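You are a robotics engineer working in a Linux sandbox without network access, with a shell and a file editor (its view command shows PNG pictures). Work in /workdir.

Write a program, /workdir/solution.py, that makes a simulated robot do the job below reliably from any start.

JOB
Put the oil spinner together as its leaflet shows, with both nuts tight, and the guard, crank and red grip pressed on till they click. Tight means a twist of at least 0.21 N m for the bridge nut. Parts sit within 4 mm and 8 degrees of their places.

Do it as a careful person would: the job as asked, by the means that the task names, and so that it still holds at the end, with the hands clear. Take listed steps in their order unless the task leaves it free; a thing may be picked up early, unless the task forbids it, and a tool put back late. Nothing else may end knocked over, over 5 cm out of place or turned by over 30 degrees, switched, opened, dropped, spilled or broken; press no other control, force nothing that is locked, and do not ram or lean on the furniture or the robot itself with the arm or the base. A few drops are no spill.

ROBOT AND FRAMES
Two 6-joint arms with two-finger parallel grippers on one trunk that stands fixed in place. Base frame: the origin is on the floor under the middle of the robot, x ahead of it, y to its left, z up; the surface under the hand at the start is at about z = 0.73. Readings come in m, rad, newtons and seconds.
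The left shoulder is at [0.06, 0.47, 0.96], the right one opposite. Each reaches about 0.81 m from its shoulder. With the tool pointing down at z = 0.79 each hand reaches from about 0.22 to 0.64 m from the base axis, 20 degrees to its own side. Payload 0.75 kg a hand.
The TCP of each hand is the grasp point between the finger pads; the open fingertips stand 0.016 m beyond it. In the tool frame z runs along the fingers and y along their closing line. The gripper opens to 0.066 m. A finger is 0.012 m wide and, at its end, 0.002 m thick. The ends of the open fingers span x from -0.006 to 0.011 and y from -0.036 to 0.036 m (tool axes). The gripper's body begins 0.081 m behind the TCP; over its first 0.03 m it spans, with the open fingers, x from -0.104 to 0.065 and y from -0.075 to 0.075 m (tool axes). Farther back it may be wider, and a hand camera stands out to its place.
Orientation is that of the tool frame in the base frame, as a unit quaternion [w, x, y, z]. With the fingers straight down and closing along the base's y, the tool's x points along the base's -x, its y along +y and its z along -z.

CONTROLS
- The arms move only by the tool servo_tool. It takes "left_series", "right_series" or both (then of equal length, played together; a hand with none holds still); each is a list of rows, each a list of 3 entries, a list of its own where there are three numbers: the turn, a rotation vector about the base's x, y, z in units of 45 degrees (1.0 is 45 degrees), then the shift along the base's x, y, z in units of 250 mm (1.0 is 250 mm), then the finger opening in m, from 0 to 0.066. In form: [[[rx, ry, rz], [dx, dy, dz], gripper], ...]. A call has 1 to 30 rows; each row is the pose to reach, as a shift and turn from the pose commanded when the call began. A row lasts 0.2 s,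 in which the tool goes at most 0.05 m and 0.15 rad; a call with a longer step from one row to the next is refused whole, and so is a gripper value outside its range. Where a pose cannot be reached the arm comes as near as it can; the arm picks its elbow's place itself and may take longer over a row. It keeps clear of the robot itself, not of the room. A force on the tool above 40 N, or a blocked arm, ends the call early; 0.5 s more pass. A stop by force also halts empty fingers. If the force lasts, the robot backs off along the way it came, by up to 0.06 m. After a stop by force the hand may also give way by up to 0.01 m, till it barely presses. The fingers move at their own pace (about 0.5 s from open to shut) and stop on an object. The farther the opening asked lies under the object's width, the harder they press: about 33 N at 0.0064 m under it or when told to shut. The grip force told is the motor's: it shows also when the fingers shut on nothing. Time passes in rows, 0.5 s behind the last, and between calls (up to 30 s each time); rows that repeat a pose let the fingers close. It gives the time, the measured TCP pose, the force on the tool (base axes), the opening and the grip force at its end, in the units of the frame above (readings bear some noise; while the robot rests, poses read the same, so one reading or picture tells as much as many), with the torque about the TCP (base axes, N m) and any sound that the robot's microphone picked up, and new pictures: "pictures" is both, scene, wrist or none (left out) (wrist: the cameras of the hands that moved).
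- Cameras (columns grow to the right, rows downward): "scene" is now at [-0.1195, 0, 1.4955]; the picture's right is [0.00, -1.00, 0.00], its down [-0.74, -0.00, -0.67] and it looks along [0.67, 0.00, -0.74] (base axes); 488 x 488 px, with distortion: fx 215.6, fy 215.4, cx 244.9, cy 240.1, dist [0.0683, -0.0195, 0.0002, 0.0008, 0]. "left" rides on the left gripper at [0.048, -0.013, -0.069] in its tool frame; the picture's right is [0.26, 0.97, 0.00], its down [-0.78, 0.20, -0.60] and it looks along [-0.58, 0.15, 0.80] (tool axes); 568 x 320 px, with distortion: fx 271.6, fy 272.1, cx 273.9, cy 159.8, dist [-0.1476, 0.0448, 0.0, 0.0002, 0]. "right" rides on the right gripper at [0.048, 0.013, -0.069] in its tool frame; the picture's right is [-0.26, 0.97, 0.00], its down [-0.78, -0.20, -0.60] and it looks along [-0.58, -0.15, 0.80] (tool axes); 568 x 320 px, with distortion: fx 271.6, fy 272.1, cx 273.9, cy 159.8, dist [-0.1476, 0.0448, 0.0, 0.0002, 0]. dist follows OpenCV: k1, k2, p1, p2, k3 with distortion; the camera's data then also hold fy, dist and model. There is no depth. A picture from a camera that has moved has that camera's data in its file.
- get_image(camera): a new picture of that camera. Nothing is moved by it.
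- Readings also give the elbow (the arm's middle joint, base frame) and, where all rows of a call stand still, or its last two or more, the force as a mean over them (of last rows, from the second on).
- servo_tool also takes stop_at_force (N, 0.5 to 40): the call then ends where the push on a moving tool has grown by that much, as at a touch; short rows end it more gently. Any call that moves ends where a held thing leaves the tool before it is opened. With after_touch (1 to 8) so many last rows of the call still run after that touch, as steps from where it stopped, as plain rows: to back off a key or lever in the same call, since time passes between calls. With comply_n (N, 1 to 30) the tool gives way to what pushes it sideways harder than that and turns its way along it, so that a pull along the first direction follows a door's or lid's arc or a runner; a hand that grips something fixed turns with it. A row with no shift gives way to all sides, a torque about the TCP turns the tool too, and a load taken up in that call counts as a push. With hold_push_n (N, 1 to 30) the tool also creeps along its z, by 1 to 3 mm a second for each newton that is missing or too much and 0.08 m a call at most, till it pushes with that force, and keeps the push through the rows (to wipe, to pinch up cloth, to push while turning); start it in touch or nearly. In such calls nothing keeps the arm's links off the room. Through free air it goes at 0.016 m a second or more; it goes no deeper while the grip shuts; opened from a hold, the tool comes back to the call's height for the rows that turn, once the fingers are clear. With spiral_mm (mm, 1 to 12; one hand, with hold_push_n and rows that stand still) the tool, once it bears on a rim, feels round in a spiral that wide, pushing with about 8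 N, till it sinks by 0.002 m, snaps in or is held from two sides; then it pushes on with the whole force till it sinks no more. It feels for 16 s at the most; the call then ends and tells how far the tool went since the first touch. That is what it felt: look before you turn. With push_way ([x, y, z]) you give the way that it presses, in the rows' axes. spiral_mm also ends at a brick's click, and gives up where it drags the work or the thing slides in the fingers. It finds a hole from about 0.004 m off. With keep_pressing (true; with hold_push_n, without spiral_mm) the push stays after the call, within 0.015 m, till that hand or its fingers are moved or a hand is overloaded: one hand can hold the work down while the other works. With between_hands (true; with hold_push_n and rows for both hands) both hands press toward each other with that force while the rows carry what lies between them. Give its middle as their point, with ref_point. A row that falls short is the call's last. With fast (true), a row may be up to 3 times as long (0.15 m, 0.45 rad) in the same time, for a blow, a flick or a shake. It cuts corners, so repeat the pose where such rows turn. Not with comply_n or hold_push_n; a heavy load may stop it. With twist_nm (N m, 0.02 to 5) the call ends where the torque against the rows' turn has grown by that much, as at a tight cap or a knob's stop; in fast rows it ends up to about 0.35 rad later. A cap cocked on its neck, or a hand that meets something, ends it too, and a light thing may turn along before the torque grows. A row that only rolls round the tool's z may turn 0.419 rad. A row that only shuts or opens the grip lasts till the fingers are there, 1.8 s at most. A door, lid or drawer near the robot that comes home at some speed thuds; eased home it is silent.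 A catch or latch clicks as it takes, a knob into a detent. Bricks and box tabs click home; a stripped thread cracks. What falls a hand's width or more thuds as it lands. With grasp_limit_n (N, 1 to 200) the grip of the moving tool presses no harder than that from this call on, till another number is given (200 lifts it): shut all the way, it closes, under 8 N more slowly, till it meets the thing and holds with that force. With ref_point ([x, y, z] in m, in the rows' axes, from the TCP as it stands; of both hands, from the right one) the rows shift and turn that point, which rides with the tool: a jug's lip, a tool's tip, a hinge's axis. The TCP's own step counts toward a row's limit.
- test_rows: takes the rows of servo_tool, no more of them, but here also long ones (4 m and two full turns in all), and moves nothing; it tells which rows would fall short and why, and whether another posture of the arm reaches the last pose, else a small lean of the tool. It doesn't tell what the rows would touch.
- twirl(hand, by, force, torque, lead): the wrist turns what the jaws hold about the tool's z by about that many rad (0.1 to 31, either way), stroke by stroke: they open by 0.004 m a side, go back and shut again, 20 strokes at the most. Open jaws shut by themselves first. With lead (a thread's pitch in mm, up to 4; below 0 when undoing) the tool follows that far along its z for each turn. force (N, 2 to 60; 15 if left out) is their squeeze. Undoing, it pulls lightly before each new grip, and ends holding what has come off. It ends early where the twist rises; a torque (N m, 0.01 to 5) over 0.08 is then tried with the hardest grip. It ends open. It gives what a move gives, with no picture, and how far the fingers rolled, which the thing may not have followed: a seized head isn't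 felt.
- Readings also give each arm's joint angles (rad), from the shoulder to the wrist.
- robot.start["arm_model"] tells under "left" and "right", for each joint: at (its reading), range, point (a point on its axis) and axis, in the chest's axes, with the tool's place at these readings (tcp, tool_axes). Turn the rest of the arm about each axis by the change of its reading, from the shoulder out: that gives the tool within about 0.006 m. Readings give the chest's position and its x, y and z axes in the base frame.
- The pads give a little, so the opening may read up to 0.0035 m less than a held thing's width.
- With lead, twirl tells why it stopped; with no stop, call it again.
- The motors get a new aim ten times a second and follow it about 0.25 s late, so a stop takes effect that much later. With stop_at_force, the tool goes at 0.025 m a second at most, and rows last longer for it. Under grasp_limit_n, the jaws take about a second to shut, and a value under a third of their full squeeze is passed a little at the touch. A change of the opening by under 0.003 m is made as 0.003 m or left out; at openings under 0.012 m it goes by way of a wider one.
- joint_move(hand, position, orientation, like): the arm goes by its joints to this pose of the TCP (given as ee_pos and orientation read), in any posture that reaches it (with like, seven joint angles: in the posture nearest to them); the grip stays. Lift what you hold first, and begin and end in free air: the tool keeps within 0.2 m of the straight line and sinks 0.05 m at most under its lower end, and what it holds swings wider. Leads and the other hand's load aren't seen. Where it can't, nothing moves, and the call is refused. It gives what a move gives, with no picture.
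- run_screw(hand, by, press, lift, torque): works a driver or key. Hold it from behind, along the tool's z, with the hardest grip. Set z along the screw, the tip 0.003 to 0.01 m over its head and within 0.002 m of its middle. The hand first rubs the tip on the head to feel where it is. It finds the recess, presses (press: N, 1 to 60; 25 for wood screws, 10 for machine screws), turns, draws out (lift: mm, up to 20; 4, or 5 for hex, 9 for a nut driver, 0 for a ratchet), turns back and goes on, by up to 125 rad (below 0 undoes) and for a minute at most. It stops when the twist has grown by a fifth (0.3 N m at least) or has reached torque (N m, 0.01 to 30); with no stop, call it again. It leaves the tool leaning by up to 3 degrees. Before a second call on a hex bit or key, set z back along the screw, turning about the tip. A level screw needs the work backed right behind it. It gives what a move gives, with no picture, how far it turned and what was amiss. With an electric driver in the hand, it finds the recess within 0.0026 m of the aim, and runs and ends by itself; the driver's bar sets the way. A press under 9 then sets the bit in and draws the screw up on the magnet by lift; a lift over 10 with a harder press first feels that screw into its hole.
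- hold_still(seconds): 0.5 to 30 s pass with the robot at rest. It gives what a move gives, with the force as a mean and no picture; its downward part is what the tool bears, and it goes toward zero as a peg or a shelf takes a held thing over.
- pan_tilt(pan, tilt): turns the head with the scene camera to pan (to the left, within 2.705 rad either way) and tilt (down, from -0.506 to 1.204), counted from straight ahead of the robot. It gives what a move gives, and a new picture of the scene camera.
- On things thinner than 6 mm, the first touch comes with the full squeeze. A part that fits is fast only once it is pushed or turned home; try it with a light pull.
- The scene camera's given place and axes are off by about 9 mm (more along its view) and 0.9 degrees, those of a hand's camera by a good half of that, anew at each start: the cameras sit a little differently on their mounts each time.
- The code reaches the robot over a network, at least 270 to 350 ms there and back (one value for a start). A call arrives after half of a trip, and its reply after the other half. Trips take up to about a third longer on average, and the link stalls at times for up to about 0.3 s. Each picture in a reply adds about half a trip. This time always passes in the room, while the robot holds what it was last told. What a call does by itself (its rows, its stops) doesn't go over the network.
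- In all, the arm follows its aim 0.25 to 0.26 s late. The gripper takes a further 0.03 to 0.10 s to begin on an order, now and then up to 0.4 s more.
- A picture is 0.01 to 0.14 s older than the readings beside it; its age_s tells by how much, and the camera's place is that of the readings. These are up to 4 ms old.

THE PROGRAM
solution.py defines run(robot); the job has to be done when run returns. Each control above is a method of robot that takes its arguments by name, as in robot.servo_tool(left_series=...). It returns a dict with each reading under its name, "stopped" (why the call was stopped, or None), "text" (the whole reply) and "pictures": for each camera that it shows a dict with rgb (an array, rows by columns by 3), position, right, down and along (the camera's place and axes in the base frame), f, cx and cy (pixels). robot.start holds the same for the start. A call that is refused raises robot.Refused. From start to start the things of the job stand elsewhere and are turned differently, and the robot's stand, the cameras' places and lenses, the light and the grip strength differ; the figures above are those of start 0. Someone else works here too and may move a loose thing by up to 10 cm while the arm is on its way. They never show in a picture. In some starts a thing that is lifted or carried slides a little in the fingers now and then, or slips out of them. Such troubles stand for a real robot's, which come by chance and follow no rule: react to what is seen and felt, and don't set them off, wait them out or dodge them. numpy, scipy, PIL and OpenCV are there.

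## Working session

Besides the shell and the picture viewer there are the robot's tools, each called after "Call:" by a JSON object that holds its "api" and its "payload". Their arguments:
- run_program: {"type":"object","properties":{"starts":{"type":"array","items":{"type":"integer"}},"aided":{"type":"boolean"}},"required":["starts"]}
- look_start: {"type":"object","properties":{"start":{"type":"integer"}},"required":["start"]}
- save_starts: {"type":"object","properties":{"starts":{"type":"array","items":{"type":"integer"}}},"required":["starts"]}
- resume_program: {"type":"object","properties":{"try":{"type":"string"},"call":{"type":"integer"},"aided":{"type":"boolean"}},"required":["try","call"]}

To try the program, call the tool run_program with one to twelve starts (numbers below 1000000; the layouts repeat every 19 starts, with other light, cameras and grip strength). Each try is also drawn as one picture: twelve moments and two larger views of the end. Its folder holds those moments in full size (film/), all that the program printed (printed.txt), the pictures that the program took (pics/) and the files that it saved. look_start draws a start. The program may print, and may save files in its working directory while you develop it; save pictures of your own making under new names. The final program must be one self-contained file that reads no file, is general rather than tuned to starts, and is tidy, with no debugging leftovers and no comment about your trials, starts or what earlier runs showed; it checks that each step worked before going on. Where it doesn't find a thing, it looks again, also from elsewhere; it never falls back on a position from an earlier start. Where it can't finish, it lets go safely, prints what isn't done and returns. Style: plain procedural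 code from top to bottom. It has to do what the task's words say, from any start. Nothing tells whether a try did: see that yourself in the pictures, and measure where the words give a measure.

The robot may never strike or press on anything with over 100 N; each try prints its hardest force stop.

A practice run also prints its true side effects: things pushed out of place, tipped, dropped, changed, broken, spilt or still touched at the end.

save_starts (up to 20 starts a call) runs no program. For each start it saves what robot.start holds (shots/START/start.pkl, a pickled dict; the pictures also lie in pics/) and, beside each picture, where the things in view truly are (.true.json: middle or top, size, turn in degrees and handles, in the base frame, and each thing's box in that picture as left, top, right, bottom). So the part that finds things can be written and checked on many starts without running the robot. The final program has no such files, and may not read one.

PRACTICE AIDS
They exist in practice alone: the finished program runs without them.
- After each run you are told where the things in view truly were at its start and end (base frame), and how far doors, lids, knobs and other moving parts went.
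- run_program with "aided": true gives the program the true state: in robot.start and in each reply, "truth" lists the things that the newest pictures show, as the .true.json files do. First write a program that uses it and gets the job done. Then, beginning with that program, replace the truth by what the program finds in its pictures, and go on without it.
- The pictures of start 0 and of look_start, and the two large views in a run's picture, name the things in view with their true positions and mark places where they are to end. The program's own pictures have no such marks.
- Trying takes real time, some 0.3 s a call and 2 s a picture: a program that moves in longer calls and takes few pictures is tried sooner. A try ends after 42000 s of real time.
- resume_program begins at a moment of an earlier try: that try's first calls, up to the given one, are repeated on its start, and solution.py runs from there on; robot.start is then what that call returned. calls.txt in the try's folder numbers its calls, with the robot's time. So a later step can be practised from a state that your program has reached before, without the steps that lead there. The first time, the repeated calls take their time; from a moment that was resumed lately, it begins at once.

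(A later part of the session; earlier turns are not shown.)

```bash
cd /workdir; cat src/i_skills.py src/j_run.py
```

```text
# ---------------------------------------------------------------- handling the parts

SLIDE = ((4, 0, 4), (1, 12, 1))     # mm and degrees by which a part may slide in the fingers
SHOVE = ((12, 12, 0), (0, 0, 8))    # the same for a thing that is pushed on the table
PITCH = 1.25                        # mm that a nut sinks in one turn
TIGHT = 0.21                        # N m
CLEAR_OF_ROBOT = 0.257              # x from which on the hand can close along x


def still_held(name):
    hand = THINGS[name]['on']
    return hand in HANDS and abs(ARMS[hand]['opening'] - ARMS[hand]['width'] + 1 * MM) < 4.5 * MM


def height_of(name):
    """In mm over the foot of the spindle."""
    return KIT[name]['seat'][2] + (pose_of(name) - seat_of(name))[2, 3] / MM


def threaded_on(name, highest):
    """Whether a part stands upright over its place, no higher than so many mm."""
    off = inverse(seat_of(name, height_of(name))) @ pose_of(name)
    return (np.hypot(*off[:2, 3]) < 3.5 * MM and off[2, 2] > np.cos((13 if 'top' in KIT[name] else 7) * DEG)
            and KIT[name]['seat'][2] - 3.5 < height_of(name) < highest)


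def in_seat(name):
    """Whether a part sits in its place, or on the way there if it has yet to be fastened."""
    seat = KIT[name]['seat'][2]
    return threaded_on(name, 3 + (seat if name in ROOM['fast'] else KIT[name].get('loose', seat)))


def reach_for(stand):
    """Brings the open fingers round a part, looking at it on the way."""
    name, hand, place = stand['name'], stand['hand'], middle_of(stand['name'])
    hold = inverse(pose_of(name)) @ stand['tool']

    def check(view, jump=None):
        seen = observe([view], [name], 0.5, jump)
        expect(seen and np.linalg.norm(middle_of(name) - place) < 9 * MM, f'the {name} is not where it was')

    make_room(hand)
    heading = bearing_of((stand['tool'] @ ARMS[hand]['mount'])[:3, 2])
    doubt(name, (2, 2, 0), (0, 0, 2))
    check(look_at(hand, place, 0.14 + SIZES[name], 55, heading), SHOVE)
    travel(hand, joints_for(hand, backed_off(pose_of(name) @ hold)), stand['opening'])
    ARMS[hand]['at work'] = stand
    check(hand_view(hand), SHOVE)
    settle(hand, backed_off(pose_of(name) @ hold), 3 * MM)
    glide(hand, raised(pose_of(name) @ hold, 4 * MM), 14 * MM)
    check(hand_view(hand))
    settle(hand, pose_of(name) @ hold)
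    return hold


def take(stand):
    name, hand = stand['name'], stand['hand']
    hold = reach_for(stand)
    held = inverse(tool_pose(hand)) @ pose_of(name)
    if THINGS[name]['on'] == 'table':
        ROOM['taken from'] = pose_of(name)
    set_grip(hand, 0, grasp_limit_n=200)
    ARMS[hand]['width'] = stand['width']
    believe(name, hand, frame((0, -carry(held @ hold, PAD)[1], 0)) @ held, (1, 0.5, 1), (1.5, 4, 1.5))
    expect(lift(name), f'the {name} sticks')
    expect(seen_in_hand(name), f'the {name} did not come along')


def draw_up(name, height):
    """Straightens the held part and draws it up its guide, with no more than a light pull; tells whether it came."""
    hand = THINGS[name]['on']
    for _ in range(3):
        pose, foot = pose_of(name), THINGS[name]['pose'][:3, 3]
        turn = turn_onto(pose[:3, 2], UP)
        upright = nudged(tool_pose(hand), turn=turn, pivot=pose[:3, 3])
        goal = raised(upright, (height - height_of(name)) * MM)
        steer(hand, raised(upright, np.linalg.norm(turn) * SIZES[name] + 1 * MM), -2, foot, False)
        if feed(hand, goal, foot, 1 * MM, 9, -1) < 3 * MM:
            return True
        doubt(name, (1, 0, 1), (1, 2, 1))
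        if not seen_in_hand(name):
            break
    return False


def lift(name):
    """Raises the held part off the table, or over whatever may hold it back at the base; tells whether it came."""
    hand, off, gate = THINGS[name]['on'], inverse(seat_of(name)) @ pose_of(name), KIT[name]['gates'][0]
    if np.hypot(*off[:2, 3]) < 12 * MM and off[2, 2] > np.cos(20 * DEG):
        return draw_up(name, gate + 15) or height_of(name) > gate + 2
    level = BOARD + (gate + 15 if np.hypot(*off[:2, 3]) < 45 * MM else 30) * MM
    rise = level - underside(name, pose_of(name))
    if rise > 10 * MM:
        glide(hand, raised(tool_pose(hand), rise))
    return True


def seen_in_hand(name):
    """Looks at the held part. One picture cannot tell well how far a small part has tilted, only where it has slid."""
    doubt(name, (0.5, 0, 0.5), (0.3, 1.5, 0.3))
    jump = (SLIDE[0], 1) if name in SMALL else SLIDE
    return still_held(name) and observe([hand_view(THINGS[name]['on'])], [name], 0.42, jump)


def tool_for(stand, target):
    """The tool pose next to the planned one that gives the held part a pose, or one that looks the same."""
    held, turns = THINGS[stand['name']]['pose'], KIT[stand['name']]['turns']
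    part = stand['tool'] @ held
    part = nudged(part, target[:3, 3] - part[:3, 3], turn_onto(part[:3, 2], target[:3, 2]))
    if turns:
        part = part @ about_z(wrapped(turns * bearing_of(part[:3, :3].T @ target[:3, 0])) / turns)
    return part @ inverse(held)


def free_hands():
    """Opens the hands that are at work and bear no part, no wider than there is room for, and backs them off."""
    for hand, arm in ARMS.items():
        if arm['at work'] and not holding(hand):
            ease(hand)
            set_grip(hand, arm['at work']['opening'])
            arm['at work'] = None
            glide(hand, backed_off(tool_pose(hand)))


def let_go(stand):
    """Leaves the held part on the base or the table."""
    name = stand['name']
    if stand['seat']:
        believe(name, 'base', inverse(pose_of('base')) @ pose_of(name), 1.2, 1.5)
    else:
        lay_down(name, pose_of(name))
    free_hands()


def put_down(stand):
    """Carries the held part to a free spot and lowers it till it touches."""
    name, hand = stand['name'], stand['hand']

    def over_spot(height):
        tool = tool_for(stand, stand['pose'])
        tool = tool if feasible(stand, tool) else stand['tool']
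        return raised(tool, underside(name, stand['pose']) + height * MM - underside(name, tool @ THINGS[name]['pose']))

    make_room(hand)
    travel(hand, joints_for(hand, over_spot(20)))
    if seen_in_hand(name):
        glide(hand, over_spot(8))
    feed(hand, over_spot(-1.5), slack=3 * MM, most=0)
    let_go(stand)
    expect(observe([hand_view(hand)], [name]), f'the {name} did not stay where it was put')


def draw_bridge_clear():
    """Beside the robot's edge the open hand has no room, so the shut fingertips draw the bridge away by its hole."""
    hand = nearer_hand(middle_of('bridge'))

    def in_hole(height):
        return frame(pose_of('bridge')[:3, 3] + UP * height * MM, UP * np.pi) @ about_y(168 * DEG) @ frame(-FINGERTIP)

    make_room(hand)
    travel(hand, joints_for(hand, in_hole(45)), WIDE)
    expect(observe([hand_view(hand)], ['bridge'], 0.6, SHOVE), 'the bridge is not where it was')
    ARMS[hand]['at work'] = {'opening': 0}
    set_grip(hand, 0)
    glide(hand, in_hole(18))
    settle(hand, in_hole(16), 1 * MM)
    feed(hand, in_hole(5.5), most=0)
    # The fingertips rise on the way, or they would pin the bridge to the board.
    steer(hand, frame((CLEAR_OF_ROBOT + 18 * MM - middle_of('bridge')[0], 0, 0)) @ in_hole(8.5), free=False)
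    went = carry(tool_pose(hand), FINGERTIP) - middle_of('bridge')
    lay_down('bridge', frame(went * (1, 1, 0)) @ pose_of('bridge'), 4)
    free_hands()
    set_grip(hand, WIDE)
    expect(observe([hand_view(hand)], ['bridge'], 0.6, SHOVE), 'the bridge did not come along')


def watch(name):
    """Both cameras tell how a part stands to what is built so far."""
    names = [name, 'base'] + [each for each in things_on('base') if each != name]
    jump = SLIDE if THINGS[name]['on'] in HANDS else (3, 4)
    views = [hand_view(hand) for hand in HANDS if not parked(hand)]
    for guide in KIT[name].get('guides', ()):
        doubt(guide, (0.2, 0.2, 0), (0.3, 0.3, 1.5))
    expect(observe(views, names, 0.42, jump), f'the {name} is not to be seen at the base')
    if KIT[name]['turns'] == 1:
        observe_turn(views, name, 25)
        observe(views, names, 0.42)


def lend_an_eye(stand, target, distance, slope, heading=None):
    """Brings the free hand's camera to bear on a place, out of the way of the hand at work."""
    hand = stand['hand']
    ARMS[hand]['claims'] = stand['postures']
    viewpoint = plan_viewpoint(OTHER[hand], target, distance, slope * DEG, heading)
    ARMS[hand]['claims'] = []
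    travel(OTHER[hand], viewpoint, WIDE)


def bring_over(stand):
    """Carries the held part over its seat, where the other hand's camera sees it from the side."""
    name, hand = stand['name'], stand['hand']
    gate = KIT[name]['gates'][0]
    make_room(hand)
    travel(hand, joints_for(hand, tool_for(stand, seat_of(name, gate + 14))))
    lend_an_eye(stand, seat_of(name, gate)[:3, 3], 0.15 + 0.7 * SIZES[name], 22)
    doubt(name, (1, 0, 1), (0.5, 3, 0.5))
    doubt('base', (1, 1, 0), (0, 0, 0.5))
    watch(name)
    expect(feasible(stand, tool_for(stand, seat_of(name))), f'the {name} has turned too far in the fingers')
    glide(hand, tool_for(stand, seat_of(name, gate + 6)))


def pass_gate(stand, gate):
    """Lowers the held part through a gate. Where it catches, it is lifted and tried a little aside, or turned."""
    name, hand = stand['name'], stand['hand']
    first = gate == KIT[name]['gates'][0]
    keyed = KIT[name]['turns'] > 0 and not first
    for x, y in ((0, 0), (0, 0), (1, 0), (-1, 0), (0, 1), (0, -1)):
        foot = THINGS[name]['pose'][:3, 3]
        settle(hand, tool_for(stand, seat_of(name, gate + 5)), 1.4 * MM, foot, first)
        doubt(name, (0.3, 0, 0.3), (0.3, 1, 0.3))
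        watch(name)
        aside = about_z((x + 2 * y) * 1.6 * DEG) if keyed else frame((1.5 * x * MM, 1.5 * y * MM, 0))
        settle(hand, tool_for(stand, seat_of(name, gate + 3) @ aside), 0.6 * MM, foot, first)
        slack = (0.3 + 1.5 * abs(x + y)) * MM
        feed(hand, tool_for(stand, seat_of(name, gate - 5) @ aside), foot, slack, 6 if first else 3)
        doubt(name, (0.5, 0, 0.5), (0.5, 1.5, 0.5))
        watch(name)
        if threaded_on(name, gate - 2.5 - keyed * np.hypot(*pose_of(name)[:2, 2]) * SIZES[name] / MM / 2):
            return
        if name in ROOM['fast'] or not draw_up(name, gate + 5):
            break
    raise RuntimeError(f'the {name} does not go on')


def slide_on(stand):
    name, hand = stand['name'], stand['hand']
    gates = KIT[name]['gates']
    for gate, end in zip(gates, [gate + 5 for gate in gates[1:]] + [KIT[name]['seat'][2] - 0.5]):
        if name == 'pan' and gate == gates[-1]:
            lend_an_eye(stand, carry(pose_of(name), (-80 * MM, 0, 0)), 0.18, 40, 0)
        pass_gate(stand, gate)
        feed(hand, tool_for(stand, seat_of(name, end)), THINGS[name]['pose'][:3, 3], 0.8 * MM)


def press_home(name, hands, point):
    """Pushes down with one hand or two, harder step by step, till the part clicks."""
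    starts = {hand: tool_pose(hand) for hand in hands}
    for push in range(6, 36, 4):
        for hand in hands:
            if name not in ROOM['fast'] and ARMS[hand]['force'][2] < 30:
                sunk = miss(hand, starts[hand], point)[0][2]
                steer(hand, raised(starts[hand], sunk - 1.2 * MM), push / len(hands), point)


def press_top(name):
    """Pushes a part down to its seat with the fingers laid flat on its top, so that it can neither slip nor tip."""
    top, opening = np.array(KIT[name]['top']) * MM
    options = [(0, frame(UP * top, UP * heading * DEG) @ about_y(250 * DEG) @ frame(-FINGER_BACK))
               for heading in range(0, 360, 5)]
    plans = {hand: plan_touch(name, hand, options, opening) for hand in HANDS}
    hand = min(HANDS, key=lambda each: plans[each][0])
    expect(plans[hand][0] < np.inf, f'no hand has room to press the {name}')

    def over(pose, height):
        return frame(carry(pose, UP * top) + UP * (height * MM - top), seat_of(name)[:3, :3]) @ plans[hand][1]

    make_room(hand)
    travel(hand, joints_for(hand, over(pose_of(name), 25)), WIDE)
    watch(name)
    ARMS[hand]['at work'] = {'opening': opening}
    set_grip(hand, opening)
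    glide(hand, over(pose_of(name), 8), 10 * MM)
    settle(hand, over(pose_of(name), 5), 0.8 * MM, FINGER_BACK)
    feed(hand, over(pose_of(name), -1), FINGER_BACK, 0, 3)
    feed(hand, over(seat_of(name), -2), FINGER_BACK, 0.5 * MM, 6 if name in CLICKING else 24)
    if name in CLICKING:
        press_home(name, [hand], FINGER_BACK)
    free_hands()


def rim_pose(hand):
    """The tool pose, in the frame of the guard's seat, that lays the shut fingers' edges on its rim beside a post."""
    side = np.sign(SHOULDER[hand][1])
    options = [((azimuth - 90) / 10 + (60 - lean) / 10 + abs(swing) / 60,
                about_z(side * azimuth * DEG) @ frame((66.4 * MM, 0, 66 * MM), UP * (180 + swing) * DEG)
                @ about_y((180 - lean) * DEG) @ frame(-FINGER_EDGE))
               for azimuth in range(90, 123, 4) for lean in range(30, 66, 5) for swing in range(-50, 51, 10)]
    cost, tool = plan_touch('guard', hand, options, 0)
    expect(cost < np.inf, f'the {hand} hand has no room to press the guard')
    return tool


def press_guard():
    """Clicks the guard onto the pan with both hands, since a push on one side only tips it."""
    tools = {hand: rim_pose(hand) for hand in HANDS}
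    for hand in HANDS:
        travel(hand, joints_for(hand, raised(seat_of('guard') @ tools[hand], 15 * MM)), 0)
        ARMS[hand]['at work'] = {'opening': 0}
    watch('guard')
    for hand in HANDS:
        settle(hand, raised(seat_of('guard') @ tools[hand], 6 * MM), 1.2 * MM)
        feed(hand, raised(seat_of('guard') @ tools[hand], -3 * MM), FINGER_EDGE, 1 * MM, 0)
    press_home('guard', HANDS, FINGER_EDGE)
    for hand in HANDS:
        steer(hand, tool_pose(hand), 5, FINGER_EDGE)
    for hand in HANDS:
        ease(hand)
    free_hands()


def swing_to(stand, swing, last, push=0, **options):
    """Takes the fingers round a nut to one pose of their swing, and returns the twist on the hand there."""
    name, hand = stand['name'], stand['hand']
    poses = seat_of(name, max(height_of(name), KIT[name]['seat'][2])) @ swing
    first = np.argmin(np.linalg.norm(poses - tool_pose(hand), axis=(1, 2)))
    way = np.linspace(last, first, max(abs(last - first), 1), endpoint=False).round().astype(int)[::-1]
    follow(hand, list(poses[way]), push, **options)
    return ARMS[hand]['torque'][2]


def screw_down(stand):
    """Turns a nut down in long strokes and then in short ones, feeling the twist step by step once it grows.

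    The grip is so light that it slips on the tight nut and spares the thread.
    """
    name, hand, seat = stand['name'], stand['hand'], KIT[stand['name']]['seat'][2]
    swing, squeeze, turned, twist = plan_swing(stand), 20, 0, 0
    short = range(len(swing))[max(len(swing) // 2 - 4, 0):][:9]
    swing_to(stand, swing, short[0])
    idling = np.mean([swing_to(stand, swing, k) for k in short[2:]])
    for count in range(70):
        stiff = twist > TIGHT / 2
        stroke = short if stiff or height_of(name) < seat + 2.2 else range(len(swing))
        swing_to(stand, swing, stroke[0], opening=stand['opening'])
        if count % 3 == 0 or stiff:
            doubt(name, (0.2, 0.2, 1), 0.3)
            doubt('base', (1, 1, 0), (0, 0, 0.5))
            expect(observe([hand_view(hand)], [name, 'base', 'bridge', 'lid']), f'the {name} has left its stud')
        settle(hand, seat_of(name, max(height_of(name), seat)) @ swing[stroke[0]], 1.5 * MM)
        twist = 0
        for k in stroke[1:] if stiff else stroke[-1:]:
            twist = max(twist, swing_to(stand, swing, k, 2, opening=0, grasp_limit_n=squeeze) - idling)
            if stiff and twist > 1.5 * TIGHT:
                return
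        turns = (len(stroke) - 1) * 7.5 / 360
        turned, squeeze = turned + turns, min(squeeze + 5 * (stiff and twist > 0.8 * TIGHT), 40)
        THINGS[name]['pose'] = raised(THINGS[name]['pose'], -np.clip(height_of(name) - seat, 0, PITCH * turns) * MM)
        expect(turned < 9, f'the {name} does not come tight')
    raise RuntimeError(f'the {name} is not down yet')


def square_crank(hand):
    """Swings the crank back by the grip that the hand holds, as it may have turned while that went on."""
    believe('crank', 'base', inverse(pose_of('base')) @ seat_of('crank'), 0.7, (0.5, 0.5, 3))
    ease(hand)
    aside = pose_of('base')[:3, 1]
    shift = aside * (aside @ (seat_of('grip') - pose_of('grip'))[:3, 3])
    settle(hand, frame(shift) @ tool_pose(hand), 1.2 * MM, free=False)


def put_on(stand):
    name, hand = stand['name'], stand['hand']
    bring_over(stand)
    slide_on(stand)
    if name in ('crank', 'grip'):
        press_home(name, [hand], PAD)
    if name == 'grip' and name in ROOM['fast']:
        square_crank(hand)
    let_go(stand)
    doubt('base', (2, 2, 0), (0, 0, 1))
    watch(name)
    expect(in_seat(name), f'the {name} is not in its place')


def fasten(name):
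    """Screws down or presses home a part that sits loose in its place. One that does not click has to be seen home."""
    if name in NUTS:
        stand = plan_hold(name)
        reach_for(stand)
        screw_down(stand)
        free_hands()
    elif name == 'guard':
        press_guard()
    else:
        press_top(name)
    if name in CLICKING:
        watch(name)
    else:
        expect(inspect(name, view_base(name)), f'the {name} is not to be seen at the base')
        expect(threaded_on(name, KIT[name]['seat'][2] + 1.8), f'the {name} is not home')
        ROOM['fast'].add(name)


def view_base(name):
    """Pictures of a part's place from both sides, after learning from them where the base stands now."""
    built = ['base'] + [each for each in things_on('base') if each != name]
    views = [look_at(hand, carry(seat_of(name), MIDDLES[name]), 0.2 + SIZES[name], 40) for hand in HANDS]
    doubt('base', (2, 2, 0), (0, 0, 1))
    expect(observe(views, built, 0.55, SHOVE) or observe(views, built, 0.45, 3 * np.array(SHOVE)),
           'the base is not where it was')
    return views


def inspect(name, views):
    """Tells whether the pictures show a part on the base, in its place or on the way there."""
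    best = (-np.inf, None)
    heights = np.linspace(KIT[name]['seat'][2], KIT[name]['gates'][-1] - 4, 4)
    for pose in [pose_of(name)] + [seat_of(name, height) for height in heights]:
        believe(name, 'base', inverse(pose_of('base')) @ pose, 3, 4)
        trial = weigh(views, [name])
        if merit(trial) > best[0]:
            best = (merit(trial), varied(name, trial['change']))
    believe(name, 'base', best[1], 1, 1.5)
    if KIT[name]['turns'] == 1:
        observe_turn(views, name, 180)
    return observe(views, [name, 'base'] + [each for each in things_on('base') if each != name], 0.58)


def get_clear_of(name):
    """Takes the hands off a part, which is first put down if it hangs in the fingers. Its place is then unsure."""
    if name in THINGS:
        if still_held(name) and not (name in ROOM['fast'] or in_seat(name)) and lift(name):
            hand = THINGS[name]['on']
            put_down(plan_set_down(name, hand, ARMS[hand]['at work']['row']))
        ROOM['last seen'] = pose_of(name)
        del THINGS[name]
    free_hands()


def recover(name):
    """After a mishap, gets the hands clear of a part and finds it again."""
    get_clear_of(name)
    on_base = inverse(pose_of('base')) @ ROOM['last seen']
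    views = view_base(name)
    if np.hypot(*(on_base[:2, 3] / MM - KIT[name]['seat'][:2])) < 40:
        believe(name, 'base', on_base, 1, 1)
        if inspect(name, views) or name in ROOM['fast']:
            return
    search(name, carry(ROOM['last seen'], MIDDLES[name]))


def install(name, to_seat=True):
    """Works on a part till it is seen in its place and is fast there (or, if not to_seat, stands upright)."""
    ROOM['part'], mishap = name if to_seat else None, None
    for arm in ARMS.values():
        arm['troubles'] = []
    for _ in range(22):
        try:
            if mishap:
                recover(name)
                mishap = None
            elif name in ROOM['fast'] or (not to_seat and pose_of(name)[2, 2] > 0.99):
                return
            elif name == 'bridge' and middle_of(name)[0] < CLEAR_OF_ROBOT:
                draw_bridge_clear()
            elif not in_seat(name):
                start, goal = plan_move(name, to_seat)
                take(start)
                ARMS[goal['hand']]['at work'] = goal
                (put_on if goal['seat'] else put_down)(goal)
            elif name in FASTENED:
                fasten(name)
            else:
                return
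        except Exception as error:
            mishap = str(error)
            print(f'{name}: {mishap}; looking again')
            for arm in ARMS.values():
                arm['troubles'].append(arm['goal'])
    raise RuntimeError(mishap or f'the {name} does not go home')


# ---------------------------------------------------------------- the job

def leave_off():
    """Puts down what is still held, and takes both hands away; each hand gets a second go."""
    for hand in HANDS * 2:
        try:
            if holding(hand):
                get_clear_of(holding(hand))
            free_hands()
            if not parked(hand):
                park(hand)
        except Exception as error:
            print(f'while leaving off: {error}')


def run(robot):
    ROOM['robot'], done = robot, []
    try:
        find_kit()
        install('grip', to_seat=False)  # lying on its side, it could roll off the table
        for name in PARTS:
            install(name)
            done.append(name)
        expect(inspect('bridge', view_base('bridge')), 'the spinner is not to be seen')
        done = [name for name in done if in_seat(name)]
    except Exception as error:
        print(f'giving up: {error}')
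    leave_off()
    missing = [name for name in PARTS if name not in done]
    print('not done: ' + ', '.join(missing) if missing else 'the spinner is put together')
```

```bash
cd /workdir; sleep 120; tail -4 tmp/o2.txt; awk 'length>120{print FILENAME": "FNR": "$0}' src/*.py
```

```text
299 14 ok 10 mishaps; most bridge 2 [] 55s
300 15 ok 16 mishaps; most basket 3 [] 88s
301 16 ok 12 mishaps; most guard 5 [] 54s
302 17 ok 15 mishaps; most basket 4 [] 55s
src/c_kit.py: 54:                 'holds': [(0, 0, 17, 30, 0), (0, 0, 13, 30, 1), (0, 0, 10.5, 30, 1.5), (3, 0, 17, 30, 2), (-3, 0, 17, 30, 2)],
src/d_vision.py: 44:     return {'image': image, 'colours': colour_maps(np.float32(image)), 'maps': {}, 'open': np.ones(image.shape[:2], bool),
src/e_state.py: 39:     bend = np.arccos(np.clip((x * x + y * y + z * z - UPPER_ARM ** 2 - FOREARM ** 2) / (2 * UPPER_ARM * FOREARM), -1, 0.99))
src/e_state.py: 190:     """Fits the named things and the arms' errors to hand pictures, and tells how well the first fits; changes nothing."""
src/f_plan.py: 365:             ways += [(tightness + cost_of(way, rough), way) for way in [(spot, turn, upright) for turn in [yaw] + sideways]]
src/g_motion.py: 58:     """Takes the hand through free air to a posture, slowly near both ends. The fingers narrow before, or widen after."""
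src/h_find.py: 6:     """Scores and poses on the table within a span of a place, best first, in which the pictures seem to show a thing."""
src/h_find.py: 151:             close = [look_at(hand, place, distance, slope, heading + aside * DEG) for slope, aside in ((65, -25), (45, 25))]
```

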